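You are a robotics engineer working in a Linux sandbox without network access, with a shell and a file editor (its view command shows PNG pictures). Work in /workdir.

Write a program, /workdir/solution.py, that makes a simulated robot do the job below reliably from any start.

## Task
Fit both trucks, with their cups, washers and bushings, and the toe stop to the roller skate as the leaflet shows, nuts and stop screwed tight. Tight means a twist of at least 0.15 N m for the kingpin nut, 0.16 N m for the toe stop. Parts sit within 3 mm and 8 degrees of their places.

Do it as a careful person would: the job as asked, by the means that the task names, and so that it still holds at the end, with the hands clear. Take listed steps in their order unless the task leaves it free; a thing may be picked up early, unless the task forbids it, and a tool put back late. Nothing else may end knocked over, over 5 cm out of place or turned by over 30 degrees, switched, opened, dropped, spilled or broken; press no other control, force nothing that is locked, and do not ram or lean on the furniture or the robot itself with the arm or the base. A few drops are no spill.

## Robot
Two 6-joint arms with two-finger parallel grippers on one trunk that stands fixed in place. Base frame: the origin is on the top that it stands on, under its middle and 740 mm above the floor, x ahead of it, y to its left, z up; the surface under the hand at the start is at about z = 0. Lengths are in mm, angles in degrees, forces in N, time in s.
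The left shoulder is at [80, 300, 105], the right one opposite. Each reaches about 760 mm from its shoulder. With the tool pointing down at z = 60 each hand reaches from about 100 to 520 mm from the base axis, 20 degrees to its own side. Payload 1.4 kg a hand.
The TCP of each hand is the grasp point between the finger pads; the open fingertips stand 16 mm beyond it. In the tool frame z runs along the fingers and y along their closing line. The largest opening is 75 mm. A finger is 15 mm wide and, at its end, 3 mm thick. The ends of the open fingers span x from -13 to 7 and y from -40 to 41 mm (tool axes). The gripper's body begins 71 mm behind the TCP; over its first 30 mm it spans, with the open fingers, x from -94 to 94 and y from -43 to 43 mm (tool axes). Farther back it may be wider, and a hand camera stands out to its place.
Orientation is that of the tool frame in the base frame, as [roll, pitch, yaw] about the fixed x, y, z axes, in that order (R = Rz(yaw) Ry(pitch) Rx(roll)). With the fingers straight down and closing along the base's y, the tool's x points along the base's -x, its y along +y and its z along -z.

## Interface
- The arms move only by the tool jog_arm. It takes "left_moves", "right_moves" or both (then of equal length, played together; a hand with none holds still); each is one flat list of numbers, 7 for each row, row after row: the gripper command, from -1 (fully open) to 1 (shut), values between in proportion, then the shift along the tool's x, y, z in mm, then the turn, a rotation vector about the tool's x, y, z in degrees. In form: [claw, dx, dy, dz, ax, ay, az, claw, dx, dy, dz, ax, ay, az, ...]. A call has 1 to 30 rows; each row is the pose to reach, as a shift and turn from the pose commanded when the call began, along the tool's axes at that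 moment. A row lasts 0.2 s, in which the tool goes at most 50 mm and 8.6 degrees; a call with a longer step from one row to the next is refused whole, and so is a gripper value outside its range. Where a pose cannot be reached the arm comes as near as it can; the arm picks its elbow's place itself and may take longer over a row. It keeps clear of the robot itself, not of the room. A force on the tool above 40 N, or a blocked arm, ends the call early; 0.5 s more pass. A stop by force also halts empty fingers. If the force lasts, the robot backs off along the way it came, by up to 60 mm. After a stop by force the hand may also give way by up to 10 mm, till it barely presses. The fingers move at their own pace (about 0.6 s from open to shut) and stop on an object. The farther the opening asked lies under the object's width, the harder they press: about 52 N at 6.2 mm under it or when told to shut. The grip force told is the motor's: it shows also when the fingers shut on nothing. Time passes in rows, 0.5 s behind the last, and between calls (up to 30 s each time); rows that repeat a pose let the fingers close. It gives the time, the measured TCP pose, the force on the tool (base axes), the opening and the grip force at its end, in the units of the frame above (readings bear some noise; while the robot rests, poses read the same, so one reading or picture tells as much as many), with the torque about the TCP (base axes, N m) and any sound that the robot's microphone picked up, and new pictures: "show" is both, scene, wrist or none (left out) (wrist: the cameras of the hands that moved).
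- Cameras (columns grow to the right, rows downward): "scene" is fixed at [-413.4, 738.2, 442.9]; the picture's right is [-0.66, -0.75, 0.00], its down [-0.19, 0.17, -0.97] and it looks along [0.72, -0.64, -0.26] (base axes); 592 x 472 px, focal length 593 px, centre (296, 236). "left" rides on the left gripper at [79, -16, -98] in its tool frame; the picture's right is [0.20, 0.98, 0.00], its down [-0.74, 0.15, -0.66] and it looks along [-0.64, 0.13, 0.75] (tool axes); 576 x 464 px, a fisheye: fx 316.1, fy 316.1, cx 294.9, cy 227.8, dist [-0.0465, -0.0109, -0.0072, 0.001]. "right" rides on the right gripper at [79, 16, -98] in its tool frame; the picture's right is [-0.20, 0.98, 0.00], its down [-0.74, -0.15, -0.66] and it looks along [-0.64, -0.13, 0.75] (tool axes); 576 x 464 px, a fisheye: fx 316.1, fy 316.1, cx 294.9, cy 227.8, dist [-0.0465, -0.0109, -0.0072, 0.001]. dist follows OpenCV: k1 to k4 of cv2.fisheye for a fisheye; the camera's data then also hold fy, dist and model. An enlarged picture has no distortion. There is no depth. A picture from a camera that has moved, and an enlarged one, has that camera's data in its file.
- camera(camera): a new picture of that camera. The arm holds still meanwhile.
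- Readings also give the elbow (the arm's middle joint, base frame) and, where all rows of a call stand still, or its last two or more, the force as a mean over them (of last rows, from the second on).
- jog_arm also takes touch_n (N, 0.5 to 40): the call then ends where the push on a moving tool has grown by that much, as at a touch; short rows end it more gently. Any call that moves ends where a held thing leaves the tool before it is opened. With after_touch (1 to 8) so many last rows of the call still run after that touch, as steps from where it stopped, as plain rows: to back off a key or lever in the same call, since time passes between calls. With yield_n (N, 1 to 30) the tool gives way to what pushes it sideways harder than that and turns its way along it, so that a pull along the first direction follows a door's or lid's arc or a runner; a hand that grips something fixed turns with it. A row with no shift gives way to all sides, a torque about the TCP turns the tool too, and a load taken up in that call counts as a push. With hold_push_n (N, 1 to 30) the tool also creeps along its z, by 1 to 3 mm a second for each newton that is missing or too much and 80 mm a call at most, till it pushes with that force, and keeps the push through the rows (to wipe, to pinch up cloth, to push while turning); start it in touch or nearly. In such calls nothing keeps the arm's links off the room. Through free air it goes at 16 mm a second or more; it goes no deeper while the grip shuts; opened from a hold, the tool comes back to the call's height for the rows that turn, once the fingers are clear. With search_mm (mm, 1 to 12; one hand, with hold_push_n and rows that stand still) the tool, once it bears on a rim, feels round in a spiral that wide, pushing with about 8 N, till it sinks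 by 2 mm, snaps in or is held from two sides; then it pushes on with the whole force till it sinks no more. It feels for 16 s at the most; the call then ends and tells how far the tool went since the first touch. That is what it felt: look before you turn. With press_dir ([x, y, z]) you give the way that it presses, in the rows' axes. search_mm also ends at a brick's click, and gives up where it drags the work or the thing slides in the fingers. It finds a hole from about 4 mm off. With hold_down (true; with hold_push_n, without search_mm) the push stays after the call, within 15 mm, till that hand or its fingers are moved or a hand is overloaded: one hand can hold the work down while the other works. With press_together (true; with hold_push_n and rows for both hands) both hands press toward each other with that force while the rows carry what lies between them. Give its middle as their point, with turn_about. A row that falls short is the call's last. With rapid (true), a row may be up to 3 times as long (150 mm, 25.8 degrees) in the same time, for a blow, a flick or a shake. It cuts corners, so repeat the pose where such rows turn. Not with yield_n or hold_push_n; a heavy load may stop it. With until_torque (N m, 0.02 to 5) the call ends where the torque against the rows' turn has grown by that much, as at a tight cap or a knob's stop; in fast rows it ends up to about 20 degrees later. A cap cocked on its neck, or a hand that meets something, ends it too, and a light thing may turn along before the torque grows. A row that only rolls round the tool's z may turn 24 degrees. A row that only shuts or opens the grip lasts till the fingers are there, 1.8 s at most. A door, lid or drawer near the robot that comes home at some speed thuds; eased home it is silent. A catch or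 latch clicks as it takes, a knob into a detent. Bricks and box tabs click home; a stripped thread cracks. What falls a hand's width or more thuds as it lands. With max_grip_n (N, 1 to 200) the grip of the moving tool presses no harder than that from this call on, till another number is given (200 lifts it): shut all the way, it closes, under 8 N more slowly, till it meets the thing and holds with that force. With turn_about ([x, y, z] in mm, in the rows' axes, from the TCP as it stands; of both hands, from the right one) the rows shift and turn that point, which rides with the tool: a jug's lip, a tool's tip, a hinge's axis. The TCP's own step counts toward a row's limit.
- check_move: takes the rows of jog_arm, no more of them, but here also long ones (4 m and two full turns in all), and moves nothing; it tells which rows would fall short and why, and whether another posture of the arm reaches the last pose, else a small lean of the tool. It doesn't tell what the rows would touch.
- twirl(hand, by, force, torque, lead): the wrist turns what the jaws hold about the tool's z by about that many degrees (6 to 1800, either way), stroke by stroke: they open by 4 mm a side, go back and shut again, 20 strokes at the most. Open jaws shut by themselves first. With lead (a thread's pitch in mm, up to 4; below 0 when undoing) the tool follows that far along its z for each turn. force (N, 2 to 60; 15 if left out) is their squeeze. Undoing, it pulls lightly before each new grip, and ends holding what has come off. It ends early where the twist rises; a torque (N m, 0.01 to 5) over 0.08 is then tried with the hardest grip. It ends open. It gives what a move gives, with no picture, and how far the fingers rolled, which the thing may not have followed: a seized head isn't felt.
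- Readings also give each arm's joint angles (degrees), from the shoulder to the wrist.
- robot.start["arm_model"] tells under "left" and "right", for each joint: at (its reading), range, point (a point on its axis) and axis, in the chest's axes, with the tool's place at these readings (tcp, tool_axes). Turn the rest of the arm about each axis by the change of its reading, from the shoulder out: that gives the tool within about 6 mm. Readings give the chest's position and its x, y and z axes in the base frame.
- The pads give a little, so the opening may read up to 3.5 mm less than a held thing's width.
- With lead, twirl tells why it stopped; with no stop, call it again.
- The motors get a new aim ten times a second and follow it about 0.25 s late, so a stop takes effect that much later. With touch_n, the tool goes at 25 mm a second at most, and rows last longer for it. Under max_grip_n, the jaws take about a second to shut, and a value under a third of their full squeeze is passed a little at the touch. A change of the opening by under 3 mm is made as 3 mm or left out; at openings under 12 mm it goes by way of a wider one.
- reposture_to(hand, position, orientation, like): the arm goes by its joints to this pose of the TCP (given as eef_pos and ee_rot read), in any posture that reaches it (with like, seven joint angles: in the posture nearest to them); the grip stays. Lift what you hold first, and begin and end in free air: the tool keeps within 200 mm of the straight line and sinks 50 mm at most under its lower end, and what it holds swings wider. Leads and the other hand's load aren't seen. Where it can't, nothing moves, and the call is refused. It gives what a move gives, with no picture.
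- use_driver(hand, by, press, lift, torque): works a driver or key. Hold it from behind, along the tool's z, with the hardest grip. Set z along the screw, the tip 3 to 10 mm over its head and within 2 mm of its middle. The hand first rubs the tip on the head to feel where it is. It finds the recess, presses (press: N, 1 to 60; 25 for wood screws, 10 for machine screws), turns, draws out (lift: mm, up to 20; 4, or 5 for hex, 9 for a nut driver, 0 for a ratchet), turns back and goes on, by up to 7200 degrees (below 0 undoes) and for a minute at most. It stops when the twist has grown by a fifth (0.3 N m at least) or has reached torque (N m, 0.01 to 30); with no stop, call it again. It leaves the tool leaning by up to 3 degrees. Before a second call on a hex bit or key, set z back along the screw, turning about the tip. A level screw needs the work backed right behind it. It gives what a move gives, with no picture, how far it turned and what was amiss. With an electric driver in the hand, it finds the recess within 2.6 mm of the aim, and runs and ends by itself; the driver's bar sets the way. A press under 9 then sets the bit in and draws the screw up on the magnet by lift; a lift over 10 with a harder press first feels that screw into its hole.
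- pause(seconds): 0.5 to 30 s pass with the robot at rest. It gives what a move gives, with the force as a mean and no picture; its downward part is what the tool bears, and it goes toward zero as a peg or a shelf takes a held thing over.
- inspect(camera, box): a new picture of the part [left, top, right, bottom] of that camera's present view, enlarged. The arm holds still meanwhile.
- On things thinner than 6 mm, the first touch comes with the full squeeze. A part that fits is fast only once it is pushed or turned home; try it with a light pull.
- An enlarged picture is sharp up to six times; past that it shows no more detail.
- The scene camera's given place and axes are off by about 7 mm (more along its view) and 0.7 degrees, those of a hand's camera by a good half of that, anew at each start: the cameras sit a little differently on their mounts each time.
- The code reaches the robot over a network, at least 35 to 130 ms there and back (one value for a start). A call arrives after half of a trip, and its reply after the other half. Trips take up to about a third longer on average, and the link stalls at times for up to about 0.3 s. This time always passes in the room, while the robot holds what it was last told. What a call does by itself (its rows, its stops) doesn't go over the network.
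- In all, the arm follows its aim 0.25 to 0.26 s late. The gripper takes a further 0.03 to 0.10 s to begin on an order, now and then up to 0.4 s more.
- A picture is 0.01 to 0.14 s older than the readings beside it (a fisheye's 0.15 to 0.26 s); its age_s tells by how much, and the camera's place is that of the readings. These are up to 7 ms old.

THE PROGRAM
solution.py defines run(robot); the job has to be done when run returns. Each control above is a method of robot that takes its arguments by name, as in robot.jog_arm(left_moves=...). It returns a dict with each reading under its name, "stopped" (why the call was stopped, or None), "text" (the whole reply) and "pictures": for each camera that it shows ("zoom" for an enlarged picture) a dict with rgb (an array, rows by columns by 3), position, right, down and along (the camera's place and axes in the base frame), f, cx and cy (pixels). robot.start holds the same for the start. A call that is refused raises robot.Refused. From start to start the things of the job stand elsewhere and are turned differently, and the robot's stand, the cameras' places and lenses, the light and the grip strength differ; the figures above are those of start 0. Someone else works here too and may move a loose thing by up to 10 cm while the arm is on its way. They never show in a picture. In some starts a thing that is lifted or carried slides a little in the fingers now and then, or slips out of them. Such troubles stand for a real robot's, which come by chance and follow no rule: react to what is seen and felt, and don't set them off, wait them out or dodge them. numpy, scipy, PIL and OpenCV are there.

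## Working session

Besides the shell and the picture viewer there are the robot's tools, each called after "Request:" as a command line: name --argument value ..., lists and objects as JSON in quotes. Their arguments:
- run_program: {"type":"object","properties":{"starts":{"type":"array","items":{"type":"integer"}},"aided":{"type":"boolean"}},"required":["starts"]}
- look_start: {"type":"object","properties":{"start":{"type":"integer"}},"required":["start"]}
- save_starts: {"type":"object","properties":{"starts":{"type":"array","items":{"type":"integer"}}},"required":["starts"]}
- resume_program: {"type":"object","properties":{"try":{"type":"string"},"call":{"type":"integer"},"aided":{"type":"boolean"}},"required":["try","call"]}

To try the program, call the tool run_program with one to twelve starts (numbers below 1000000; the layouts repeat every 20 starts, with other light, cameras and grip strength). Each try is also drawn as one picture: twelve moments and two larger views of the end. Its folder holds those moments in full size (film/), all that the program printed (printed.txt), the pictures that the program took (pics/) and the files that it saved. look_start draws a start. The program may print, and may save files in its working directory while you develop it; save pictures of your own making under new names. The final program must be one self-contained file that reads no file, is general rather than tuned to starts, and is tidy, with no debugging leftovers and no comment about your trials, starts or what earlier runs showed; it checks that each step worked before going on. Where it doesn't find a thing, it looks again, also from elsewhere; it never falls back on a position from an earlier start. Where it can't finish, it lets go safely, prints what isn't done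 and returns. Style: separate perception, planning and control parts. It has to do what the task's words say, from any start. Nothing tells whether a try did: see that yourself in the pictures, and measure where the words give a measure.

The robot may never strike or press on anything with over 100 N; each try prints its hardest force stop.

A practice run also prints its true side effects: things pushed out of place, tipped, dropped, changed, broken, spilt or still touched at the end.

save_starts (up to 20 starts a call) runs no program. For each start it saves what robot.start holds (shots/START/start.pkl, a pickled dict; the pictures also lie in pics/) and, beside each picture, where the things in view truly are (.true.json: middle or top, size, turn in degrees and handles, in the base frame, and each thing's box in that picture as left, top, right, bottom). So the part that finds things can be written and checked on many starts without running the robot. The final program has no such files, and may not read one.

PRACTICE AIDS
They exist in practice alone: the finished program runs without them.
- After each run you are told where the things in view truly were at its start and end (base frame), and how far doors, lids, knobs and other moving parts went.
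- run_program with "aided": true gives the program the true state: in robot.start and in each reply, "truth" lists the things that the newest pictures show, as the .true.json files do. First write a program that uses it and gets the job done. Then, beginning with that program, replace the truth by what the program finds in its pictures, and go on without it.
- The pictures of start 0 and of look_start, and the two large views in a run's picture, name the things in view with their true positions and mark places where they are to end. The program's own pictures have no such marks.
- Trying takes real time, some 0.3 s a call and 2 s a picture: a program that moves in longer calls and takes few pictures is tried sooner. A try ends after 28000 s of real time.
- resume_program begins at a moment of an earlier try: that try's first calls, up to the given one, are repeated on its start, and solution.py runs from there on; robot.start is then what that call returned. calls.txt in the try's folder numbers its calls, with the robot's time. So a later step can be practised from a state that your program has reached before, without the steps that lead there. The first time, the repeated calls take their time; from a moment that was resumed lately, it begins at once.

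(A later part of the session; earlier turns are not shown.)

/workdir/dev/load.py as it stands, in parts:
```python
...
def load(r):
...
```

```bash
cd /workdir && cat src/f_space.py src/c_robot.py
```

```text
# ======================================================================================
# Planning
# ======================================================================================

class Obstacles:
    """Boxes (pose, three half sizes) and upright drums (pose, radius and half height)."""

    def __init__(self, items):
        self.poses = np.array([T for T, _ in items])
        self.round = np.array([len(half) == 2 for _, half in items])
        self.half = np.array([(half[0], half[-2], half[-1]) for _, half in items], float)

    def _distances(self, points, which):
        T = self.poses[which]
        R = T[:, :3, :3]
        local = (points @ np.hstack(R)).reshape(points.shape[:-1] + (len(T), 3))
        local = np.abs(local - np.einsum("ki,kij->kj", T[:, :3, 3], R))
        drum = self.round[which]
        local[..., drum, 0] = local[..., drum, 1] = norm(local[..., drum, :2])
        beyond = local - self.half[which]
        inside = np.minimum(beyond.max(-1), 0)
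        beyond[..., drum, 1] = 0
        return norm(np.maximum(beyond, 0)) + inside

    def clearance(self, T, spheres, enough=40.0):
        """The gap between the obstacles and spheres that ride on each of the poses T (n, 4, 4)."""
        result = np.full(len(T), enough)
        for group in np.array_split(spheres, -(-len(spheres) // 24)):
            middle = group.mean(0, keepdims=True)
            bound = (norm(group[:, :3] - middle[:, :3]) + group[:, 3]).max()
            near = self._distances(place_beads(T, middle)[:, 0], slice(None)) - bound < result[:, None]
            for k in np.flatnonzero(near.any(0)):
                rows = near[:, k]
                gaps = self._distances(place_beads(T[rows], group), [k])[..., 0] - group[:, 3]
                result[rows] = np.minimum(result[rows], gaps.min(1))
        return result


class Space:
    """Where one arm, with its opening and its load, may go while the other stands still."""

    def __init__(self, arm, obstacles, other=(), gap=None):
        self.arm, self.other, self.base = arm, other, arm.calibration.base
        fixed = MAST + [drum(shift(shoulder(-arm.side)), 64, -105, 50)]
        things = obstacles + [(self.base @ T, half) for T, half in fixed]
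        self.things, self.obstacles = Obstacles(things), Obstacles(things + FLOORS)
        self.hand = arm.hand(gap)

    def hand_clearance(self, T, enough=40.0):
        return self.obstacles.clearance(T, self.hand, enough)

    def arm_gaps(self, q):
        """The gaps of the links to the room, and of the whole arm to itself and the other arm, one kind a row."""
        links = [self.base @ T for T in link_poses(self.arm.side, q)[:5]] + [self.arm.true_pose(q)]
        groups = LINK_BEADS + [coarse(self.hand)]
        centres = [place_beads(T, group) for T, group in zip(links, groups)]

        def apart(i, others, radii):
            squares = ((centres[i] ** 2).sum(-1)[..., None] + (others ** 2).sum(-1)[..., None, :]
                       - 2 * centres[i] @ np.swapaxes(others, -1, -2))
            return (np.sqrt(np.abs(squares)) - groups[i][:, 3:] - radii).min((1, 2))

        gaps = [self.obstacles.clearance(links[i], groups[i]) for i in (1, 2, 3, 4)]
        gaps += [apart(i, centres[k], groups[k][:, 3]) + 4 for i, k in ((5, 0), (5, 1), (3, 0), (4, 0))]
        if len(self.other):
            gaps += [apart(i, self.other[:, :3], self.other[:, 3]) - 12 for i in (1, 2, 3, 4, 5)]
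        return np.array(gaps)

    def gaps(self, q):
        return np.vstack([self.hand_clearance(self.arm.true_pose(q)), self.arm_gaps(q)])

    def clearance(self, q):
        return self.gaps(q).min(0)

    def route(self, start, goal, rng, margin):
        """Joint waypoints from start to goal, found by growing paths from both ends, or None.

        Near the ends, gaps may be as narrow as they are there.
        """
        ends = np.array([start, goal])
        spots, gaps = forward(self.arm.side, ends)[:, :3, 3], self.gaps(ends)
        if gaps[:, 1].min() < -5:
            return None

        def free(a, b):
            q = np.linspace(a, b, int(np.abs((b - a) * [1, 1, 1, 0.6, 0.5, 0.3]).max() / 1.5) + 2)
            away = norm(forward(self.arm.side, q)[:, None, :3, 3] - spots)
            wanted = np.maximum(gaps[:, None] + 0.15 * away, np.minimum(gaps[:, None] + 0.5 * away, 0)) - 1.5
            return (self.gaps(q) > np.minimum(wanted.min(-1), margin)).all()

        if free(start, goal):
            return [goal]
        scale = rng.uniform(0.2, 1, (600, 1)) * [35, 35, 40, 35, 30, 40]
        vias = start + (goal - start) * rng.uniform(0, 1, (600, 1)) + rng.standard_normal((600, 6)) * scale
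        vias = vias[(slack(vias) > 3) & (vias[:, 2] > 30)]
        vias = vias[self.clearance(vias) > margin + 8]
        trees = [[start]], [[goal]]
        for via in vias[np.argsort(norm(vias - start) + norm(vias - goal))]:
            paths = []
            for tree in trees:
                near = sorted(tree[1:], key=lambda path: norm(path[-1] - via) + 15 * len(path))[:2]
                paths.append(next((path + [via] for path in tree[:1] + near if free(path[-1], via)), None))
                tree += filter(None, paths[-1:])
            if all(paths):
                return paths[0][1:] + paths[1][-2::-1]
        return None


# ======================================================================================
# The robot: kinematics, outer shape, and the error of its readings
# ======================================================================================

SIDES = {"left": 1, "right": -1}
JOINT_LOW = np.array([-148, -88, 21, -88, 2, -118.0])
JOINT_HIGH = np.array([173, 118, 154, 88, 178, 118.0])
STIFFNESS = np.array([80, 80, 80, 10, 10, 10.0])
UPPER_ARM, FOREARM, WRIST_LINK = 264.0, (245.0, 0.0, 60.0), 74.0
FLANGE = pose(rot([0, 90, 0]), [166.25, 0, -44])


def shoulder(side):
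    return np.array([60, 300 * side, 105.1])


def link_poses(side, q):
    """Poses of the five links and the tool, for joint angles of shape (..., 6)."""
    q = np.asarray(q, float)
    joints = ((shoulder(side), -side * EZ, 0), ((20, 0, 0), EY, 0), ((0, 0, UPPER_ARM), EY, 90),
              (FOREARM, EY, 0), ((WRIST_LINK, 0, 0), side * EZ, 90), ((0, 0, 0), -side * EX, 0))
    T, links = np.eye(4), []
    for i, (origin, axis, zero) in enumerate(joints):
        T = T @ pose(rot((q[..., i, None] - zero) * axis), origin)
        links.append(T)
    return links[:5] + [T @ FLANGE]


def forward(side, q):
    return link_poses(side, q)[-1]


def backward(side, T):
    """Joint angles for tool poses of shape (..., 4, 4); beyond the limits where there are none."""
    flange = T @ inverse(FLANGE)
    wrist = flange[..., :3, 3] - shoulder(side)
    swing = np.arctan2(wrist[..., 1], wrist[..., 0])
    R = rot(-swing[..., None] / DEG * EZ) @ flange[..., :3, :3]
    pitch = np.arctan2(-R[..., 2, 0], R[..., 0, 0])
    out = norm(wrist[..., :2]) - 20 - WRIST_LINK * np.cos(pitch)
    up = wrist[..., 2] + WRIST_LINK * np.sin(pitch)
    span = np.hypot(out, up)
    cosine = (UPPER_ARM ** 2 + span ** 2 - np.dot(FOREARM, FOREARM)) / (2 * UPPER_ARM * span)
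    lean = np.arctan2(out, up) - np.arccos(np.clip(cosine, -1, 1))
    droop = np.arctan2(FOREARM[2], FOREARM[0]) - np.arctan2(
        up - UPPER_ARM * np.cos(lean), out - UPPER_ARM * np.sin(lean))
    q = np.stack([-side * swing, lean, droop - lean + np.pi / 2, pitch - droop,
                  np.pi / 2 + side * np.arcsin(np.clip(R[..., 1, 0], -1, 1)),
                  side * np.arctan2(R[..., 1, 2], R[..., 1, 1])], -1) / DEG
    return np.where((np.abs(cosine) < 1)[..., None], q, JOINT_LOW - 90)


def slack(q):
    """How far the joints are from their nearest limit."""
    return np.minimum(q - JOINT_LOW, JOINT_HIGH - q).min(-1)


def overshoot(side, q, force):
    """How far beyond a posture the soft joints must be commanded for the pads to push with a force."""
    pads = (forward(side, q + 1e-3 * np.eye(7)[:, 1:]) @ (*PAD, 1))[:, :3]
    return (pads[1:] - pads[0]) @ force / DEG ** 2 / STIFFNESS


def aim(bearing, lean, roll=0.0):
    """Tool axes with the fingers leaning `lean` from straight down toward `bearing`."""
    bearing, lean, roll = (np.asarray(a, float)[..., None] for a in (bearing, lean, roll))
    return rot(bearing * EZ) @ rot((180 - lean) * EY) @ rot(roll * EZ)


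LINK_BEADS = [
    np.r_[beads((0, 0, -85), (0, 0, -50), 46), beads((13, -8, -7), (13, 8, -7), 49)],
    np.r_[beads((0, 0, 45), (0, 0, 220), 35), beads((0, -15, 264), (0, 15, 264), 46)],
    np.r_[beads((60, 0, 60), (215, 0, 60), 30), beads((245, -12, 60), (245, 12, 60), 36)],
    beads((55, 0, 55), (74, 0, 60), 40),
    beads((0, 0, 20), (30, 0, 0), 32),
]
LINK_SHAPES = [[Block("finger", box((group[:, :3] - group[:, 3:]).min(0), (group[:, :3] + group[:, 3:]).max(0)))]
               for group in LINK_BEADS]
MAST = [drum(shift((10, 0, 0)), 50, 0, 90), drum(pose(rot([0, -21, 0]), (27, 0, 70)), 22, 0, 520),
        slab(ORIGIN, (-190, -70, 560), (-50, 70, 720)),
        *[slab(shift(shoulder(side)), (-38, -100, -110), (38, 100, -80)) for side in (-1, 1)]]

WIDE_OPEN = 75.0
PAD = np.array([0, 0, 10.5])
TIP_CORNERS = np.array([(6, 0, 16), (-6.6, 0, 16)])
# Each section of a finger is its z, the x of its back and of its front, and its thickness.
FINGER_SECTIONS = [(14.6, -7.5, 6.1, 3), (11, -10.5, 6, 3.8), (7, -14, 6, 4.6), (2, -18.5, 6, 5.6),
                   (-4, -24, 6, 6.8), (-11, -31, 6.5, 9), (-20, -39, 7, 13), (-33, -53, 8, 19), (-52, -90, 10, 28)]
FINGER_KNUCKLE = [(5.8, 1.05, -9.4), (5.8, 7.35, -9.4), (-28.5, 1.05, -9.4), (-28.5, 5.2, -9.4)]
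FINGER_SHAPES = {sign: [
    Block("finger", np.multiply(corners, (1, sign, 1)), crease=179, weight=weight) for corners, weight in (
        (FINGER_KNUCKLE + [(x, y, 15.3) for x in (6, -6.6) for y in (-0.2, 3)], 1),
        (FINGER_KNUCKLE + [(5.4, 3.45, -57), (5.4, 27.4, -57), (-70.7, 3.45, -57), (-70.7, 17, -57)], 1),
        (box((-90, 2, -75), (9, 32, -50)), 0))] for sign in (-1, 1)}
PALM_SHAPE = [Block("finger", box((-94, -50, -100), (11, 50, -66)), weight=0),
              Lathe("finger", rod(34, -210, -100), at=shift((-44, 0, 0)), weight=0)]
CAMERA_SHAPE = [Block("finger", box((-16, -16, -26), (16, 16, -0.5)), weight=0)]


@functools.lru_cache(64)
def hand_beads(side, gap):
    """Spheres that cover the gripper and its camera, in the tool's axes."""
    lens = np.array([83, -17 * side, -103])
    rows = [beads((-44, 0, -105), (-44, 0, -150), 36), beads(lens, lens + (3, 0, -3), 21),
            beads(lens, (-15, 0, -118), 9)]
    rows += [beads((x, -34, -82), (x, 34, -82), 18) for x in (-80, -56, -32, -8)]
    for sign in (-1, 1):
        for z, back, front, thick in FINGER_SECTIONS:
            r = thick / 2
            rows.append(beads((back + r, sign * (gap / 2 + r), z), (front - r, sign * (gap / 2 + r), z), r))
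    return np.concatenate(rows)


def coarse(spheres):
    return spheres[(spheres[:, 3] > 4) | (np.arange(len(spheres)) % 5 == 0)]


def weight_moments(side, q):
    """The moment of the arm's own weight about each joint, roughly, in N m."""
    links = link_poses(side, q)
    weights = ((1, (0, 0, 150), 14), (2, (130, 0, 50), 10), (3, (60, 0, 50), 5), (5, (-40, 0, -110), 8))
    places = {k: links[k][..., :2, :] @ (*p, 1) for k, p, _ in weights}
    moments = []
    for joint, axis in enumerate((2, 1, 1, 1, 2, 0)):
        hinge = links[min(joint, 4)]
        lever = sum(newtons * (places[k] - hinge[..., :2, 3]) for k, _, newtons in weights if k >= joint)
        moments.append(lever[..., 0] * hinge[..., 1, axis] - lever[..., 1] * hinge[..., 0, axis])
    return np.stack(moments, -1) / 1000


class Calibration:
    """A Kalman filter for where the hands truly are, given what the motors read.

    The state has rows of six: the pose of the robot in the world, then for each arm the errors
    of its stand and of its tool, and joint errors that are constant, grow with the angle, grow
    with the weight borne, follow the backlash, or hold only near the present posture.
    """

    ROBOT_SIGMA = [(0.1, 0.1, 2, 20, 20, 0.5)]
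    ARM_SIGMA = [(0.2, 0.2, 0.1, 1.5, 1.5, 1.5), (0.4, 0.4, 0.4, 1, 1, 1), (1, 1, 1, 2, 2, 3),
                 (0.3, 0.3, 0.3, 0.5, 0.5, 0.5), (0.01, 0.1, 0.1, 0.5, 0.5, 0.5),
                 (0.15, 0.03, 0.03, 0.1, 0.15, 0.15), (0.1, 0.08, 0.08, 0.2, 0.25, 0.3)]
    FLOOR = np.diag(np.square([0.06, 0.06, 0.06, 0.25, 0.25, 0.25]))
    NEARBY = 25.0

    def __init__(self):
        self.origin = ORIGIN
        self.sigma = np.ravel(self.ROBOT_SIGMA + 2 * self.ARM_SIGMA)
        self.state, self.cov = np.zeros(len(self.sigma)), np.diag(self.sigma ** 2)

    @property
    def base(self):
        return from_twist(self.state[:6]) @ self.origin

    def _entries(self, side):
        return np.r_[0:6, 6 * len(self.ARM_SIGMA) * (side < 0) + np.arange(6, 6 + 6 * len(self.ARM_SIGMA))]

    def tool_pose(self, side, q, backlash, change=0.0):
        state = self.state[self._entries(side)] + change
        robot, stand, tool, zero, gain, sag, play, near = np.moveaxis(state.reshape(state.shape[:-1] + (-1, 6)), -2, 0)
        q = (q + zero + gain * (q - (20, 25, 80, 45, 90, 0)) / 60 + sag * weight_moments(side, q)
             + play * backlash + near)
        stand = shift(shoulder(side)) @ from_twist(stand) @ shift(-shoulder(side))
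        return from_twist(robot) @ self.origin @ stand @ forward(side, q) @ from_twist(tool)

    def expect(self, side, q, backlash):
        """The tool's pose, its slopes along the state, and its covariance."""
        entries = self._entries(side)
        T = self.tool_pose(side, q, backlash, 1e-3 * np.eye(len(entries) + 1)[:, 1:])
        J = np.zeros((6, len(self.state)))
        J[:, entries] = to_twist(inverse(T[0]) @ T[1:]).T / 1e-3
        return T[0], J, J @ self.cov @ J.T + self.FLOOR

    def learn(self, side, q, backlash, seen, seen_cov):
        """Takes over a tool pose that a fit has found, starting from the expected one."""
        T, J, cov = self.expect(side, q, backlash)
        gain = self.cov @ J.T @ np.linalg.inv(cov)
        self.state = self.state + gain @ to_twist(inverse(T) @ seen)
        self.cov = self.cov - gain @ (cov - seen_cov) @ gain.T

    def doubt(self, side):
        """Gives an arm back some of its first uncertainty."""
        entries = self._entries(side)[6:]
        self.cov = self.cov.copy()
        self.cov[entries, entries] += 0.5 * self.sigma[entries] ** 2

    def travel(self, side, degrees):
        """Forgets what held only near the former posture."""
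        near, kept = self._entries(side)[-6:], np.exp(-degrees / self.NEARBY)
        self.state[near] *= kept
        self.cov[near] *= kept
        self.cov[:, near] *= kept
        self.cov[near, near] += (1 - kept ** 2) * self.sigma[near] ** 2


def read_pose(reply, name):
    R = Rotation.from_euler("xyz", reply[name + "_ee_rot"], degrees=True).as_matrix()
    return pose(R, reply[name + "_eef_pos"])


def camera_pose(data):
    R = Rotation.from_matrix(np.transpose([data["right"], data["down"], data["along"]])).as_matrix()
    return pose(R, data["position"])


class Arm:
    """What is known of one arm.

    `goal` is the commanded pose, in the terms of the readings; it is in doubt while the arm is `adrift`.
    """

    def __init__(self, name, start, calibration):
        self.name, self.side, self.calibration = name, SIDES[name], calibration
        self.goal, self.adrift, self.opening = read_pose(start, name), False, WIDE_OPEN
        self.backlash, self.lag = np.zeros(6), np.zeros(6)
        self.tool = Frame(ORIGIN)
        self.camera = Frame(inverse(self.goal) @ camera_pose(start["pictures"][name]), parent=self.tool)
        self.lens, self.cast = Lens(start["pictures"][name]), np.zeros(2)
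        self.fingers = {sign: Frame(ORIGIN, parent=self.tool) for sign in (-1, 1)}
        self.q, self.held = backward(self.side, self.goal), None
        self.read(start)

    def read(self, reply):
        q = backward(self.side, read_pose(reply, self.name))
        self.gap, self.torque = reply[self.name + "_finger_gap"], reply[self.name + "_wrist_torque"]
        self.calibration.travel(self.side, max(np.abs(q - self.q).max() - 1, 0.2))
        self.q = q
        self.refresh()

    def refresh(self):
        T, _, cov = self.calibration.expect(self.side, self.q, self.backlash)
        self.tool.expect(T, cov)
        for sign, finger in self.fingers.items():
            finger.T = shift(EY * sign * self.gap / 2)

    def learn(self, fit):
        self.calibration.learn(self.side, self.q, self.backlash, self.tool.T, fit.covariance(self.tool))

    def true_pose(self, q):
        return self.calibration.tool_pose(self.side, q, self.backlash)

    def solve(self, T, rounds=3):
        """The joint readings at which the tool truly has the poses T."""
        q = backward(self.side, inverse(self.calibration.base) @ T)
        for _ in range(rounds):
            q = np.clip(q, JOINT_LOW - 15, JOINT_HIGH + 15)
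            q = backward(self.side, forward(self.side, q) @ inverse(self.true_pose(q)) @ T)
        return q

    def scene(self):
        return [(PALM_SHAPE, self.tool), (CAMERA_SHAPE, self.camera),
                *[(FINGER_SHAPES[sign], finger) for sign, finger in self.fingers.items()]]

    def links(self):
        """The arm without its hand, roughly, as a scene."""
        return [(shape, Frame(self.calibration.base @ T))
                for shape, T in zip(LINK_SHAPES, link_poses(self.side, self.q))]

    def hand(self, gap=None):
        """Spheres that cover the hand and what it holds."""
        spheres = hand_beads(self.side, self.gap if gap is None else gap)
        if self.held is None:
            return spheres
        load = self.held.kind.beads
        return np.r_[spheres, np.c_[place_beads(self.held.frame.T, load), load[:, 3]]]

    def body(self, q):
        """Spheres that cover the whole arm in the world, at one posture or several."""
        links = [self.calibration.base @ T for T in link_poses(self.side, np.atleast_2d(q))[:5]]
        links.append(self.true_pose(np.atleast_2d(q)))
        return np.concatenate([np.c_[centres, group[:, 3]]
                               for T, group in zip(links, LINK_BEADS + [coarse(self.hand())])
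                               for centres in place_beads(T, group)])
```

```bash
cd /workdir && cat dev/rec.py | head -60; python3 - <<'E'
import pickle
L=pickle.load(open('runs/031_start340/log.pkl','rb'))
print(type(L),len(L))
for i in (718,719,720,722,723,724):
    e=L[i]
    print(i,type(e), [ (k if not isinstance(k,dict) else list(k)[:5]) for k in e] if not isinstance(e,dict) else list(e))
E
```

```text
import pickle as _pk, time as _tm, traceback as _tb, os as _os
np.set_printoptions(precision=2,suppress=True,linewidth=200)
_T0=_tm.time()
class Rec:
    me=None
    def __init__(s,robot):
        s._r=robot;s.start=robot.start;s.Refused=robot.Refused;s.n=0;s.f=open('log.pkl','wb');s.t=0;s.truth={};Rec.me=s;s.tag=None;s._put('start',{},robot.start)
    def _put(s,name,kw,r):
        if isinstance(r,dict):
            s.t=r.get('time_s',s.t);s.truth=r.get('truth',s.truth);true_board()
            r=dict(r,pictures={c:dict(p,rgb=cv2.imencode('.png',p['rgb'],[cv2.IMWRITE_PNG_COMPRESSION,1])[1] if KEEP else (p['rgb'].shape,int(p['rgb'].astype(np.int64).sum()))) for c,p in (r.get('pictures') or {}).items()})
        _pk.dump(dict(n=s.n,name=name,kw=kw,r=r,tag=s.tag),s.f);s.f.flush()
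    def __getattr__(s,name):
        def call(**kw):
            s.n+=1
            try: r=getattr(s._r,name)(**kw)
            except s.Refused as e:
                s._put(name,kw,str(e));note('REFUSED',name,e);raise
            s._put(name,kw,r);return r
        return call
KEEP=False
NMAX=18
def note(*a):
    with open('notes.txt','a') as f: print('[%d %.0fs %.0f]'%(Rec.me.n,Rec.me.t,_tm.time()-_T0),*a,file=f)
<class 'dict'> 5Traceback (most recent call last):
  File "<stdin>", line 5, in <module>
KeyError: 718
```

```bash
cd /workdir && cat > /tmp/r.py <<'E'
import pickle,sys,numpy as np
np.set_printoptions(precision=1,suppress=True,linewidth=200)
f=open(sys.argv[1]+'/log.pkl','rb');L=[]
while True:
    try: L.append(pickle.load(f))
    except EOFError: break
for i in map(int,sys.argv[2:]):
    e=L[i]; print('-----',e['n'],e['name'],{k:(np.reshape(v,(-1,7))[[0,-1]],len(v)//7) if 'moves' in k else v for k,v in e['kw'].items()})
    r=e['r']
    print(r['text'][:1500] if isinstance(r,dict) else r)
E
python3 /tmp/r.py runs/031_start340 719 720 723 724
```

```text
----- 719 jog_arm {'right_moves': (array([[  0.7, -25.3,  -9.2,   0.8,  -0. ,  -0.9,  -2.2],
       [  0.7, -86.6, -40.5, -44.2,   0. ,  -1.8,  -4.5]]), 10)}
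time_s: 1202.9
left_eef_pos: [285.1, 338.3, 402.0]
left_ee_rot: [179.1, 69.9, -170.8]
left_ft_force: [0.2, -0.7, -0.7]
left_wrist_torque: [0.04, -0.03, 0.04]
left_finger_gap: 34.7
left_grasp_force: 0.0
left_joint angles: [-8.6, -34.7, 0.0, 84.5, 60.4, 91.4, 0.2]
left_elbow: [-69.1, 279.9, 322.0]
right_eef_pos: [183.0, 279.8, 96.1]
right_ee_rot: [-148.6, 34.1, 3.2]
right_ft_force: [-0.4, -1.3, 0.8]
right_wrist_torque: [0.01, -0.01, -0.07]
right_finger_gap: 10.0
right_grasp_force: 0.0
right_joint angles: [71.0, 65.0, 0.0, 17.8, 74.0, 50.2, -93.9]
right_elbow: [145.1, -54.9, 216.0]
right joints allow a turn about the tool's z of: [0.0, 0.0]
the right forearm leant on something, up to 8 N
chest position: [-0.1, 0.1, 105.1]
chest axes: [[1.0, 0.0, 0.0], [0.0, 1.0, 0.0], [0.0, 0.0, 1.0]]
----- 720 jog_arm {'left_moves': (array([[  -1. ,    5.5,   -2.7,    3.2,    0.9,    1.4,   -2.9],
       [  -1. ,  245. ,    2.3,   93.8,  -20.6,   66. , -110.6]]), 23)}
time_s: 1216.0
left_eef_pos: [290.8, 343.5, 141.2]
left_ee_rot: [-164.7, -38.6, -76.7]
left_ft_force: [-0.2, 0.3, -0.1]
left_wrist_torque: [0.03, 0.03, -0.02]
left_finger_gap: 74.8
left_grasp_force: 0.0
left_joint angles: [-46.3, -6.2, 0.0, 122.6, 71.6, 49.6, 59.5]
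left_elbow: [54.0, 294.0, 366.9]
right_eef_pos: [184.7, 279.8, 97.9]
right_ee_rot: [-148.2, 34.2, 3.3]
right_ft_force: [0.0, 0.1, 0.5]
right_wrist_torque: [0.03, 0.02, 0.01]
right_finger_gap: 10.0
right_grasp_force: 0.1
right_joint angles: [70.8, 65.6, 0.0, 16.4, 74.6, 50.0, -93.9]
right_elbow: [146.0, -54.1, 214.1]
left joints allow a turn about the tool's z of: [150.0, -50.0]
chest position: [-0.1, 0.1, 105.1]
chest axes: [[1.0, 0.0, 0.0], [0.0, 1.0, 0.0], [0.0, 0.0, 1.0]]
----- 723 jog_arm {'right_moves': (array([[   0.7,   -6.3,   -9.4,  -18.1,    2.1,    1. ,   -0. ],
       [   0.7,   79.1,  339.7, -456.7,   63.1,   38.2,  118.5]]), 30)}
time_s: 1234.1
left_eef_pos: [290.8, 344.1, 141.3]
left_ee_rot: [-164.7, -38.5, -76.5]
left_ft_force: [0.6, -0.4, 0.0]
left_wrist_torque: [0.03, -0.01, 0.02]
left_finger_gap: 74.8
left_grasp_force: 0.0
left_joint angles: [-46.4, -6.2, 0.0, 122.6, 71.6, 49.6, 59.4]
left_elbow: [54.0, 294.0, 366.9]
right_eef_pos: [544.5, -188.7, 248.2]
right_ee_rot: [-175.9, 37.0, -151.3]
right_ft_force: [0.6, -0.5, 1.2]
right_wrist_torque: [0.02, -0.01, 0.0]
right_finger_gap: 10.0
right_grasp_force: 0.0
right_joint angles: [12.1, 48.2, 0.0, 8.2, 86.9, 84.1, -13.2]
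right_elbow: [271.9, -254.0, 281.0]
right joints allow a turn about the tool's z of: [30.0, 0.0]
chest position: [-0.1, 0.1, 105.1]
chest axes: [[1.0, 0.0, 0.0], [0.0, 1.0, 0.0], [0.0, 0.0, 1.0]]
stops so far: 1
stopped in row 30 (right hand): the arm was blocked; the commanded pose is now the measured one
----- 724 jog_arm {'right_moves': (array([[  0.7,  13.4, -10.5,  -6.4,   0.9,   2. ,   2.4],
       [  0.7, 266.4, -39. , -91.8,  11.7,  27.2,  34.8]]), 10)}
time_s: 1246.5
left_eef_pos: [290.8, 344.0, 141.3]
left_ee_rot: [-164.7, -38.5, -76.5]
left_ft_force: [0.3, -1.2, -0.8]
left_wrist_torque: [0.03, 0.02, -0.01]
left_finger_gap: 74.8
left_grasp_force: 0.1
left_joint angles: [-46.4, -6.2, 0.0, 122.6, 71.6, 49.6, 59.5]
left_elbow: [54.0, 294.0, 366.9]
right_eef_pos: [325.2, -342.6, 161.2]
right_ee_rot: [179.8, 9.7, 170.2]
right_ft_force: [0.7, 0.2, 0.5]
right_wrist_torque: [0.01, 0.01, 0.02]
right_finger_gap: 10.0
right_grasp_force: 0.0
right_joint angles: [-9.3, 0.4, 0.0, 95.1, 74.8, 89.9, 0.6]
right_elbow: [82.1, -302.9, 369.1]
right joints allow a turn about the tool's z of: [120.0, -120.0]
chest position: [-0.1, 0.1, 105.1]
chest axes: [[1.0, 0.0, 0.0], [0.0, 1.0, 0.0], [0.0, 0.0, 1.0]]
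stops so far: 1
```

```bash
cd /workdir && cat > /tmp/lean.py <<'E'
import pickle,sys,glob,re,collections
odd=collections.Counter()
for d in sorted(glob.glob('runs/0[2-3]*_start*/log.pkl')):
    f=open(d,'rb');n=0;hits=[]
    while True:
        try: e=pickle.load(f)
        except Exception: break
        n+=1
        r=e['r']
        if isinstance(r,dict):
            for line in r.get('text','').split('\n'):
                if 'leant' in line or 'brush' in line or 'touch' in line: hits.append((e['n'],line))
                if not re.match(r'(time_s|left_|right_|chest|left joints|right joints)',line): odd[re.sub(r'[-\d.]+','#',line)[:110]]+=1
    print(d,n,hits[:12])
for k,v in odd.most_common(40): print(v,k)
E
python3 /tmp/lean.py 2>&1 | cut -c1-700
```

```text
runs/020_start60/log.pkl 71 []
runs/021_start47/log.pkl 1831 []
runs/021_start60/log.pkl 748 [(563, 'the right forearm leant on something, up to 4 N'), (564, 'the right forearm leant on something, up to 7 N'), (565, 'the right forearm leant on something, up to 9 N'), (566, 'the right forearm leant on something, up to 7 N'), (567, 'the right forearm leant on something, up to 5 N'), (568, 'the right forearm leant on something, up to 7 N')]
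runs/021_start61/log.pkl 770 []
runs/021_start68/log.pkl 749 []
runs/021_start69/log.pkl 794 []
runs/021_start74/log.pkl 1553 []
runs/021_start75/log.pkl 846 []
runs/021_start77/log.pkl 771 []
runs/021_start78/log.pkl 839 []
runs/021_start79/log.pkl 289 []
runs/022_start47/log.pkl 2 []
runs/023_start47/log.pkl 106 []
runs/024_start79/log.pkl 388 []
runs/024_start82/log.pkl 2379 []
runs/024_start83/log.pkl 1493 []
runs/024_start84/log.pkl 674 []
runs/024_start85/log.pkl 575 []
runs/024_start86/log.pkl 1698 []
runs/024_start90/log.pkl 1105 []
runs/024_start92/log.pkl 597 []
runs/024_start96/log.pkl 1471 []
runs/025_start102/log.pkl 1835 []
runs/025_start103/log.pkl 1066 []
runs/025_start104/log.pkl 923 []
runs/025_start105/log.pkl 860 []
runs/025_start106/log.pkl 1353 []
runs/025_start110/log.pkl 749 []
runs/025_start111/log.pkl 829 []
runs/025_start112/log.pkl 1044 []
runs/025_start113/log.pkl 847 []
runs/025_start116/log.pkl 1006 []
runs/025_start79/log.pkl 861 [(547, 'the left forearm leant on something, up to 5 N'), (548, 'the left forearm leant on something, up to 5 N'), (549, 'the left forearm leant on something, up to 4 N'), (550, 'the left forearm leant on something, up to 5 N'), (551, 'the left forearm leant on something, up to 5 N')]
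runs/025_start99/log.pkl 940 []
runs/031_start305/log.pkl 757 []
runs/031_start310/log.pkl 730 []
runs/031_start312/log.pkl 783 []
runs/031_start316/log.pkl 741 []
runs/031_start340/log.pkl 916 [(701, 'the right forearm leant on something, up to 6 N'), (702, 'the right forearm leant on something, up to 9 N'), (703, 'the right forearm leant on something, up to 10 N'), (704, 'the right forearm leant on something, up to 9 N'), (705, 'the right forearm leant on something, up to 7 N'), (706, 'the right forearm leant on something, up to 7 N'), (711, 'the right forearm leant on something, up to 7 N'), (712, 'the right forearm leant on something, up to 9 N'), (714, 'the right forearm leant on something, up to 10 N'), (715, 'the right forearm leant on something, up to 10 N'), (716, 'the right forearm leant on something, up to 12 N'), (717, 'the right forearm le
runs/031_start345/log.pkl 923 []
13814 # times; it has an f, cx and cy of its own
3054 taken
153 stops so far: #
76 heard: thud
20 the right forearm leant on something, up to # N
12 right hand out of reach, approached as far as the arm can: row # (row #: the arm would meet the robot's body; 
11 stopped in row # (right hand): the held thing left the tool; the commanded pose is now the measured one
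11 stopped in row # (left hand): the held thing left the tool; the commanded pose is now the measured one
5 the left forearm leant on something, up to # N
2 left hand out of reach, approached as far as the arm can: row # (row #: the arm would meet the robot's body; s
2 heard: thud, thud
1 right hand out of reach, approached as far as the arm can: row # (row #: the arm would meet the other arm; sho
1 stopped in row # (right hand): the arm was blocked; the commanded pose is now the measured one
```

```bash
cd /workdir && cat > /tmp/lean2.py <<'E'
import pickle,sys,numpy as np
np.set_printoptions(precision=1,suppress=True,linewidth=220)
for d,lo,hi in (('021_start60',558,572),('025_start79',543,554),('031_start340',697,724)):
    f=open('runs/'+d+'/log.pkl','rb');L=[]
    while True:
        try: L.append(pickle.load(f))
        except EOFError: break
    print(d)
    for e in L[lo:hi]:
        r=e['r']
        if e['name']!='jog_arm': continue
        s='left' if 'left_moves' in e['kw'] else 'right'
        print(e['n'],s,np.array(r[s+'_eef_pos']),np.array(r[s+'_joint angles']),np.array(r[s+'_elbow']),np.array(r[s+'_ft_force']),r[s+'_finger_gap'],[l[-10:] for l in r['text'].split('\n') if 'leant' in l])
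E
python3 /tmp/lean2.py; grep -n "^\[5[5-7][0-9] " runs/021_start60/notes.txt | cut -c1-200;  grep -n "^\[5[3-5][0-9] " runs/025_start79/notes.txt | cut -c1-200; cat src/b_shapes.py
```

```text
021_start60
559 right [185.7 262.5  48.4] [ 71.   52.8   0.   51.1  52.5  53.5 -85.1] [134.9 -82.  265. ] [ 0.  -1.4 -0.8] 35.7 []
560 right [186.6 262.7  44.1] [ 70.8  52.6   0.   52.7  50.7  52.7 -85. ] [136.  -83.  265.1] [ 1.   4.  -0.3] 35.7 []
561 right [186.9 262.1  42.6] [ 70.7  52.7   0.   52.8  50.8  52.7 -85. ] [136.  -83.  265.1] [-2.7 -2.  -1.3] 35.7 []
563 right [184.4 271.7  38.7] [ 70.9  54.4   0.   51.3  49.5  51.3 -85.7] [136.9 -78.  258.9] [-1.2 -2.8  1. ] 35.7 [' up to 4 N']
564 right [184.6 273.6  34.6] [ 70.9  54.9   0.   51.5  48.7  51.3 -86. ] [137.  -77.1 256.9] [-2.  -2.2  1.1] 35.7 [' up to 7 N']
565 right [183.3 270.8  26.4] [ 70.9  55.4   0.   51.9  48.8  51.2 -85.8] [138.  -76.  254.9] [-0.5  1.4  1.6] 35.7 [' up to 9 N']
566 right [183.7 270.8  25.1] [ 70.9  55.7   0.   51.6  48.9  51.2 -85.8] [138.1 -75.  253.8] [-0.7 -1.6  2. ] 20.7 [' up to 7 N']
567 right [183.2 268.5  26. ] [ 70.8  55.3   0.   52.1  49.3  51.1 -85.8] [138.  -76.  255.2] [-0.3  2.1  2.2] 20.7 [' up to 5 N']
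568 right [187.4 236.6  73.9] [ 69.3  48.8   0.   51.9  59.2  51.1 -85.6] [137.1 -95.  278.9] [ 0.7  0.2 -0.3] 20.7 [' up to 7 N']
569 left [323.7 348.1 165.1] [-10.4  -0.4   0.   95.   74.8  89.9  -0.2] [ 78.  303.  368.9] [0.3 0.3 0.1] 35.4 []
570 right [ 464.5 -264.   149.9] [  5.7  17.7   0.   78.8  62.3  81.9 -39.2] [ 160.1 -289.9  357.1] [-0.5  0.8 -0.5] 20.7 []
571 right [ 320.1 -367.9  104.8] [-10.8  11.6   0.   97.2  74.9  90.5 -21.9] [ 131.9 -313.9  364.2] [-0.3  0.4  0. ] 20.7 []
025_start79
543 left [ 175.6 -323.6   63.6] [77.7 57.5  0.  42.8 34.4 80.9 -8.7] [112.   63.  247.2] [ 0.6 -2.8 -0.6] 34.4 []
544 left [ 177.4 -323.6   63.8] [77.5 57.6  0.  42.5 34.6 80.8 -8.7] [112.   63.  247.2] [-1.   3.2 -0.5] 34.4 []
546 left [ 176.9 -326.6   51.5] [77.6 57.2  0.  46.5 30.  80.8 -8.7] [112.   63.9 248. ] [-0.8  3.8 -0.7] 34.4 []
547 left [ 175.1 -324.8   42.9] [77.7 56.9  0.  49.  28.1 80.8 -8.6] [111.1  64.  248.9] [ 0.9 -5.4  0.5] 34.4 [' up to 5 N']
548 left [ 175.4 -324.2   44.9] [77.7 57.1  0.  47.8 29.4 80.8 -8.5] [112.2  64.1 248. ] [0.2 0.  0.1] 34.4 [' up to 5 N']
549 left [ 175.4 -324.5   43.3] [77.7 57.2  0.  48.1 29.  80.8 -8.4] [112.2  64.1 248. ] [-0.8  2.   0.3] 34.4 [' up to 4 N']
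550 left [ 178.2 -324.4   43.6] [77.6 57.2  0.  48.  29.1 81.3 -8.6] [112.2  64.1 248. ] [ 0.5 -0.2 -0.6] 23.0 [' up to 5 N']
551 left [ 181.  -322.4   60.4] [77.2 57.3  0.  43.8 33.6 81.1 -8.6] [113.   64.  247.9] [-1.2  0.9 -0.5] 23.0 [' up to 5 N']
552 left [ 184.6 -319.6   96.4] [76.8 58.   0.  34.4 42.  80.8 -8.7] [116.   63.  245.1] [-1.2  2.5 -0.4] 23.0 []
553 left [267.4 -54.2 281.9] [61.3  5.4  0.  71.5 57.6 94.9  3.2] [ 82.3 260.9 368.2] [ 0.  -2.4  2.2] 23.0 []
031_start340
697 right [182.8 265.1  48.6] [ 71.1  53.3   0.   50.5  52.4  52.4 -85. ] [135.1 -81.  262.9] [0.2 0.3 0. ] 36.1 []
698 right [185.8 264.   45.7] [ 70.6  53.8   0.   50.1  52.9  51.9 -85.9] [136.9 -80.1 261.1] [0.5 0.1 0. ] 36.1 []
699 right [185.1 263.4  46. ] [ 70.6  53.6   0.   50.5  52.7  51.4 -86. ] [137.1 -81.  261.9] [1.3 4.6 0.5] 36.1 []
701 right [181.2 274.1  40.5] [ 70.9  55.1   0.   50.1  50.   50.  -85.9] [137.1 -77.  256.1] [-0.6  0.1  0.7] 36.1 [' up to 6 N']
702 right [181.2 274.6  32.9] [ 70.9  55.9   0.   50.   49.8  50.  -86.3] [138.1 -74.  252.7] [-2.3 -2.1  1.1] 36.1 [' up to 9 N']
703 right [180.9 271.3  26.5] [ 70.8  56.1   0.   50.8  49.9  50.  -86.4] [138.8 -74.  252. ] [-1.2  0.5  0.4] 36.1 ['up to 10 N']
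704 right [179.8 269.4  23.5] [ 70.8  56.5   0.   50.5  50.5  49.7 -86.5] [139.  -72.9 251.1] [-1.9  0.6  0.6] 0.0 [' up to 9 N']
705 right [179.8 269.4  23.5] [ 70.8  56.5   0.   50.5  50.5  49.7 -86.5] [139.  -72.9 251.1] [-1.4 -1.2  1.6] 10.0 [' up to 7 N']
706 right [177.4 272.9  95.2] [ 71.3  63.8   0.   19.8  73.5  50.3 -86.4] [142. -57. 222.] [-0.7 -1.4 -0.5] 10.0 [' up to 7 N']
707 right [176.1 247.9 101.1] [ 70.6  50.8   0.   43.   64.6  50.  -86.8] [135.  -87.9 271.9] [-1.8 -2.1 -0.7] 36.0 []
710 right [185.9 274.2  60. ] [ 70.4  55.1   0.   45.7  55.3  49.6 -93.2] [139.2 -77.1 256.1] [1.2 4.1 0.1] 36.0 []
711 right [185.1 271.4  54.8] [ 70.3  54.2   0.   48.6  53.7  49.5 -93.4] [139.  -79.1 258.9] [-1.6 -3.5 -0.2] 36.0 [' up to 7 N']
712 right [183.2 271.6  52.3] [ 70.4  55.1   0.   47.3  54.7  49.  -93.5] [140.2 -76.9 256. ] [1.  0.9 1.6] 36.0 [' up to 9 N']
714 right [177.7 274.7  27.3] [ 71.   57.7   0.   47.7  53.1  49.2 -93.5] [138.9 -70.3 245.9] [-0.8 -2.8  4.1] 36.0 ['up to 10 N']
715 right [179.  274.6  27.7] [ 70.8  57.6   0.   48.   52.7  48.9 -93.4] [140.2 -70.9 247. ] [-2.2  1.7  3.3] 36.1 ['up to 10 N']
716 right [180.8 275.3  27.1] [ 70.7  57.3   0.   48.9  51.6  49.  -93.6] [140.  -72.  247.9] [-1.5  0.9  1.4] 36.0 ['up to 12 N']
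717 right [183.8 277.5  25.1] [ 70.8  57.2   0.   49.4  50.3  49.9 -93.6] [140.  -72.  247.9] [-2.8  1.6  1.8] 0.0 ['up to 12 N']
718 right [183.3 277.3  24.3] [ 70.8  57.3   0.   49.3  50.6  49.8 -94. ] [140.1 -71.  247. ] [-4.1 -0.6  2.7] 10.0 [' up to 9 N']
719 right [183.  279.8  96.1] [ 71.   65.    0.   17.8  74.   50.2 -93.9] [145.1 -54.9 216. ] [-0.4 -1.3  0.8] 10.0 [' up to 8 N']
720 left [290.8 343.5 141.2] [-46.3  -6.2   0.  122.6  71.6  49.6  59.5] [ 54.  294.  366.9] [-0.2  0.3 -0.1] 74.8 []
723 right [ 544.5 -188.7  248.2] [ 12.1  48.2   0.    8.2  86.9  84.1 -13.2] [ 271.9 -254.   281. ] [ 0.6 -0.5  1.2] 10.0 []
237:[553 946s 2136]  seen (0.29) (0.4) nut(-0.4,39.4,246.4) t1 d (-0.4,0.4,0.4) TRUE nut(0,-0,-0) t0
238:[553 946s 2136] STEP front nut
239:[553 946s 2140] PICK nut(-139.8,254.8,13.2) t53 right cost 14.2 lean 88 w22 o36 DETOUR (-4,-387,11)
240:[557 968s 2164]  hand r True (0.1,-0.1,-0.1,-0.8,-0.4,-0.1)
241:[558 968s 2165]  part 0.60 nut(-139.0,253.5,12.0) t51 TRUE nut(-0,1,-1) t51
242:[562 972s 2171]  part 0.79 nut(-138.6,253.7,10.6) t50 TRUE nut(-0,0,0) t51
243:[568 979s 2206]  held 20.7 (0.3,0.4,0.6,4.9,0.0,-4.1) (14)
244:[572 1002s 2247]  hand r True (0.3,-0.4,0.3,-1.1,-2.4,0.1)
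245:[576 1008s 2254]  letgo nut(-6.5,-388.4,16.9) t90 F (-0,0,1) 20.7
246:[579 1012s 2258]  hand r True (0.2,-0.3,0.2,-1.1,-1.4,0.0)
238:[530 866s 1583]  hand r True (-0.1,-0.0,0.0,-0.2,0.1,-0.2)
239:[531 866s 1585]  part 0.74 was(-95.0,-300.3,23.4) t0 TRUE was(-0,0,-0) t0
240:[535 870s 1588] TROUBLE the right arm was stopped: out of reach fetch pick trim follow
241:[536 872s 1594] PICK was(-95.0,-300.3,23.4) t0 left cost 9.3 lean 46 w24 o34 
242:[540 889s 1611]  hand l True (-0.0,-0.0,-0.0,0.3,0.4,0.5)
243:[541 889s 1612]  part 0.74 was(-95.0,-299.9,23.6) t0 TRUE was(-0,-0,-1) t0
244:[545 892s 1616]  part 0.64 was(-92.7,-299.4,23.8) t0 TRUE was(-2,-1,-1) t0
245:[552 902s 1664]  held 23.0 (0.5,0.1,-0.3,0.3,0.2,-0.5) (0)
246:[557 911s 1683]  seen (0.64,0.58) (0.5,0.5) was(-3.0,-29.8,263.5) t1 d (-0.2,-0.1,-0.7) TRUE was(-0,-0,0) t1


# ======================================================================================
# The shapes of the job. The world frame is the board's: the table top under its middle.
# ======================================================================================

ORIGIN = np.eye(4)
MAT_HALF, MAT_TOP, STAND_TOP, SKATE_TOP = np.array([130.0, 330.0]), 12.0, 21.5, 201.0
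SKATE = shift((0, 5, 202.8))
LEAFLET = pose(rot([0, 32, 0]), (157, 0, 0))
PINS = [SKATE @ shift((0, y, 0)) for y in (34, -34)]
SOCKETS = [SKATE @ shift((0, y, 0)) for y in (70, -70)]
BOSS = SKATE @ shift((0, -106, 0))
PIN_TOP, SOCKET_TOP, BOSS_TOP = 49.7, 7.0, 24.0
WASHER_PEGS = [shift((-95, y, 0)) for y in (300, 245, -245, -300)]
TRUCK_PEGS = [shift((45, y, 0)) for y in (222, -232)]
STOP_HOLDER = shift((-95, -174, 0))


def from_pegs(p):
    """How far these points are beside the nearest washer peg."""
    return norm(p[..., None, :2] - np.array(WASHER_PEGS)[:, :2, 3]).min(-1)


def floor_level(p):
    """The height of what lies under these points."""
    xy = p[..., :2]
    on_skate = (np.abs(xy - (0, -3)) < (44, 113)).all(-1) & (p[..., 2] > SKATE_TOP - 20)
    on_stand = (np.abs(xy - (0, 16)) < (59, 93)).all(-1) | (from_pegs(p) < 16)
    return np.select([on_skate, on_stand, (np.abs(xy) < MAT_HALF).all(-1)], [SKATE_TOP, STAND_TOP, MAT_TOP])


def mirrored(half):
    return half + [(-x, y) for x, y in half[::-1]]


BENCH_SHAPE = [
    Block("wood", box((-500, -900, -30), (400, 900, 0)), weight=0),
    Block("mat", box((*-MAT_HALF, 0), (*MAT_HALF, MAT_TOP))),
    Block("black", prism(rounded(mirrored([(59, -77), (59, 108.5)]), [4] * 4), MAT_TOP, STAND_TOP), crease=99),
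    Block("any", box((0, 76, 0), (30, 500, 302)), at=LEAFLET, weight=0),
    Lathe("wood", ring(14, 5, MAT_TOP, 29.5, 0.4, 0.4), (6,), STOP_HOLDER),
    *[Lathe("wood", [(0, 12), (7.5, 12), (7.5, 22), (3.5, 22), (3.5, 28), (1.5, 31), (0, 31)], at=T, weight=0)
      for T in WASHER_PEGS],
    *[Lathe("wood", [(0, 12), (11, 12), (11, 30), (4, 30), (4, 38), (2, 41), (0, 41)], at=T, weight=0)
      for T in TRUCK_PEGS],
    *[Block("wood", box((38, y - 7, 12), (52, y + 7, 15)), weight=0) for y in (258, -268)],
]
SOLE_OUTLINE = mirrored([(15, -106), (36, -88), (44, -50), (34, 85), (18, 105)])
SKATE_SHAPE = [
    Block("black", prism(rounded(mirrored([(12.1, -120), (25.8, -70.5), (20.7, 87.8)]), [7, 0, 7, 7, 0, 7]), -8, 0),
          crease=99, at=SKATE, weight=0.5),
    Block("black", prism(rounded(mirrored([(25.8, -70.5), (20.7, 87.8)]), [0, 7, 7, 0]), -6.1, -1),
          crease=99, at=SKATE, weight=0.5),
    Block("sole", prism(SOLE_OUTLINE, -26, -6.15), at=SKATE, weight=0),
    Block("teal", prism(SOLE_OUTLINE, -50, -26) + box((-32, 5, -165), (32, 90, -160)), at=SKATE, weight=0),
    Lathe("steel", ring(10.5, 4.2, -0.5, BOSS_TOP, 0.5, 1), (2, 6), BOSS),
    *[Lathe("steel", ring(11.25, 7.9, -0.5, SOCKET_TOP, 0.5, 1), (2, 6), T) for T in SOCKETS],
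    *[Lathe("steel", [(0, 0), (8.5, 0), (8.5, 4.05), (3.78, 4.05), (3.78, PIN_TOP - 1), (2.8, PIN_TOP),
                      (0, PIN_TOP)], (2, 3), T) for T in PINS],
]
SURROUNDINGS = [
    Block("teal", prism(SOLE_OUTLINE, -85, -20) + box((-38, -25, -185), (38, 100, -160)), at=SKATE),
    Block("any", box((380, -900, 0), (500, 900, 900))),
    Block("any", box((-500, -900, 0), (500, -618, 900))),
    Block("any", box((-500, 605, 0), (500, 900, 70))),
]

FLOORS = [slab(ORIGIN, (-700, -900, -50), (500, 900, 0)), slab(ORIGIN, (*-MAT_HALF, -50), (*MAT_HALF, MAT_TOP))]
CLUTTER = 70.0
FIXTURES = [
    slab(ORIGIN, (-59, -77, 0), (59, 109, 22)),
    slab(ORIGIN, (380, -900, 0), (500, 900, 900)),
    slab(ORIGIN, (-500, -700, 0), (500, -618, 70)),
    slab(ORIGIN, (-500, -700, 70), (500, -595, 900)),
    slab(ORIGIN, (-500, 630, 0), (500, 900, 70)),
    slab(LEAFLET, (-3, 73, 0), (100, 503, 305)),
    slab(SKATE, (-26, -120, -10), (26, 88, 0)),
    slab(SKATE, (-45, -106, -85), (45, 106, -6)),
    slab(SKATE, (-38, -20, -190), (38, 100, -80)),
    drum(BOSS, 10.5, -5, BOSS_TOP),
    drum(STOP_HOLDER, 14, 0, 30),
    *[drum(T, 11.3, -5, SOCKET_TOP) for T in SOCKETS],
    *[drum(T, 4, -5, PIN_TOP) for T in PINS],
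    *[drum(T, 7.5, 0, 31) for T in WASHER_PEGS],
    *[drum(T, radius, 0, top) for T in TRUCK_PEGS for radius, top in ((12, 30), (4.5, 42))],
]


class Kind:
    """A kind of loose part. Its z points up when it is fitted, and its origin is its middle.

    The fingers close on `radius`, and stay above `grip_floor` so that they don't meet the skate.
    """

    def __init__(self, name, shape, radius, half, grip_floor, two_sided=False):
        self.name, self.shape, self.two_sided = name, shape, two_sided
        self.radius, self.half, self.grip_floor = radius, half, grip_floor
        self.bulk = [drum(ORIGIN, radius, -half, half)]
        self.guards = []
        self.beads = np.array([[0, 0, 0, np.hypot(radius, half)]])

    def drop(self, axis):
        """How far the part reaches below its middle when its axis points this way."""
        return self.half * abs(axis[2]) + self.radius * norm(axis[:2])


CUP = Kind("cup", [Lathe("steel", [(0, -7.9), (6.95, -7.9), (7.5, -7.35), (7.5, -4.9), (7.5, 7.35), (6.95, 7.9),
                                   (5.65, 7.9), (4.45, 6.65), (4.45, -5), (0, -5)], (2, 3, 4, 7))], 7.5, 7.9, 1.0)
WASHER = Kind("washer", [Lathe("steel", ring(12, 4.6, -1.2, 1.2, 0.4, 0.3), (3,))], 12, 1.2, -6, True)
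BUSHING = Kind("bushing", [Lathe("yellow", ring(10.5, 4.5, -6, 6, 0.7, 0.7), (6, 7))], 10.5, 6, -3.5, True)
NUT = Kind("nut", [Lathe("yellow", ring(10.8, 4.25, -5.5, 5.5, 0.4, 0.5), (6, 7))], 11, 5.5, -3, True)
STOP = Kind("toe stop", [
    Lathe("pink", [(0, -5.1), (11.8, -5.1), (19, -1), (19, 15.3), (17.9, 17.9), (15.3, 19), (0, 19)], (2,)),
    Lathe("steel", [(0, -19), (2.9, -19), (3.9, -18), (3.9, -5.1), (0, -5.1)])], 19, 19, 3)

AXLE = pose(rot([-90, 0, 0]), (24, 0, 9.2))
WHEELS = [AXLE @ shift(EZ * along) for along in (-55, 55)]
PIVOT = np.array([36, 0, -17.8])
PIVOT_BLOCK = (24, -5.5, -1.5), (39.2, 5.5, 9.7)
TRUCK = Kind("truck", [
    Lathe("steel", ring(13, 5.9, -2.6, 2.6, 0.3, 0.3), (3, 6)),
    Lathe("steel", [(0, -38.7), (4.65, -38.7), (7.9, -10), (7.9, 10), (4.65, 38.7), (0, 38.7)], at=AXLE),
    Lathe("steel", rod(4, 0, 17), at=shift(PIVOT)),
    Block("steel", box((9, -7.5, -2.4), (26, 7.5, 2.4)), weight=0.5),
    Block("steel", box(*PIVOT_BLOCK), weight=0.5),
    *[Lathe("pink", [(0, -9), (14.9, -9), (14.9, -15), (23.85, -15), (27, -11.85), (27, 11.85), (23.85, 15),
                     (14.9, 15), (14.9, 9), (0, 9)], (2, 7), T) for T in WHEELS]], 7.9, 2.6, 3.6)
TRUCK.guards = TRUCK.bulk = [*[drum(T, 27, -15, 15) for T in WHEELS], drum(AXLE, 7.5, -40, 40),
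                             drum(ORIGIN, 13, -2.6, 2.6), drum(shift(PIVOT), 4, 0, 20), slab(ORIGIN, *PIVOT_BLOCK)]
TRUCK.beads = np.array([(24, -55, 9, 30), (24, 55, 9, 30), (0, 0, 0, 14), (30, 0, -3, 20)], float)
KIT = {CUP: 2, WASHER: 4, BUSHING: 4, TRUCK: 2, NUT: 2, STOP: 1}
```

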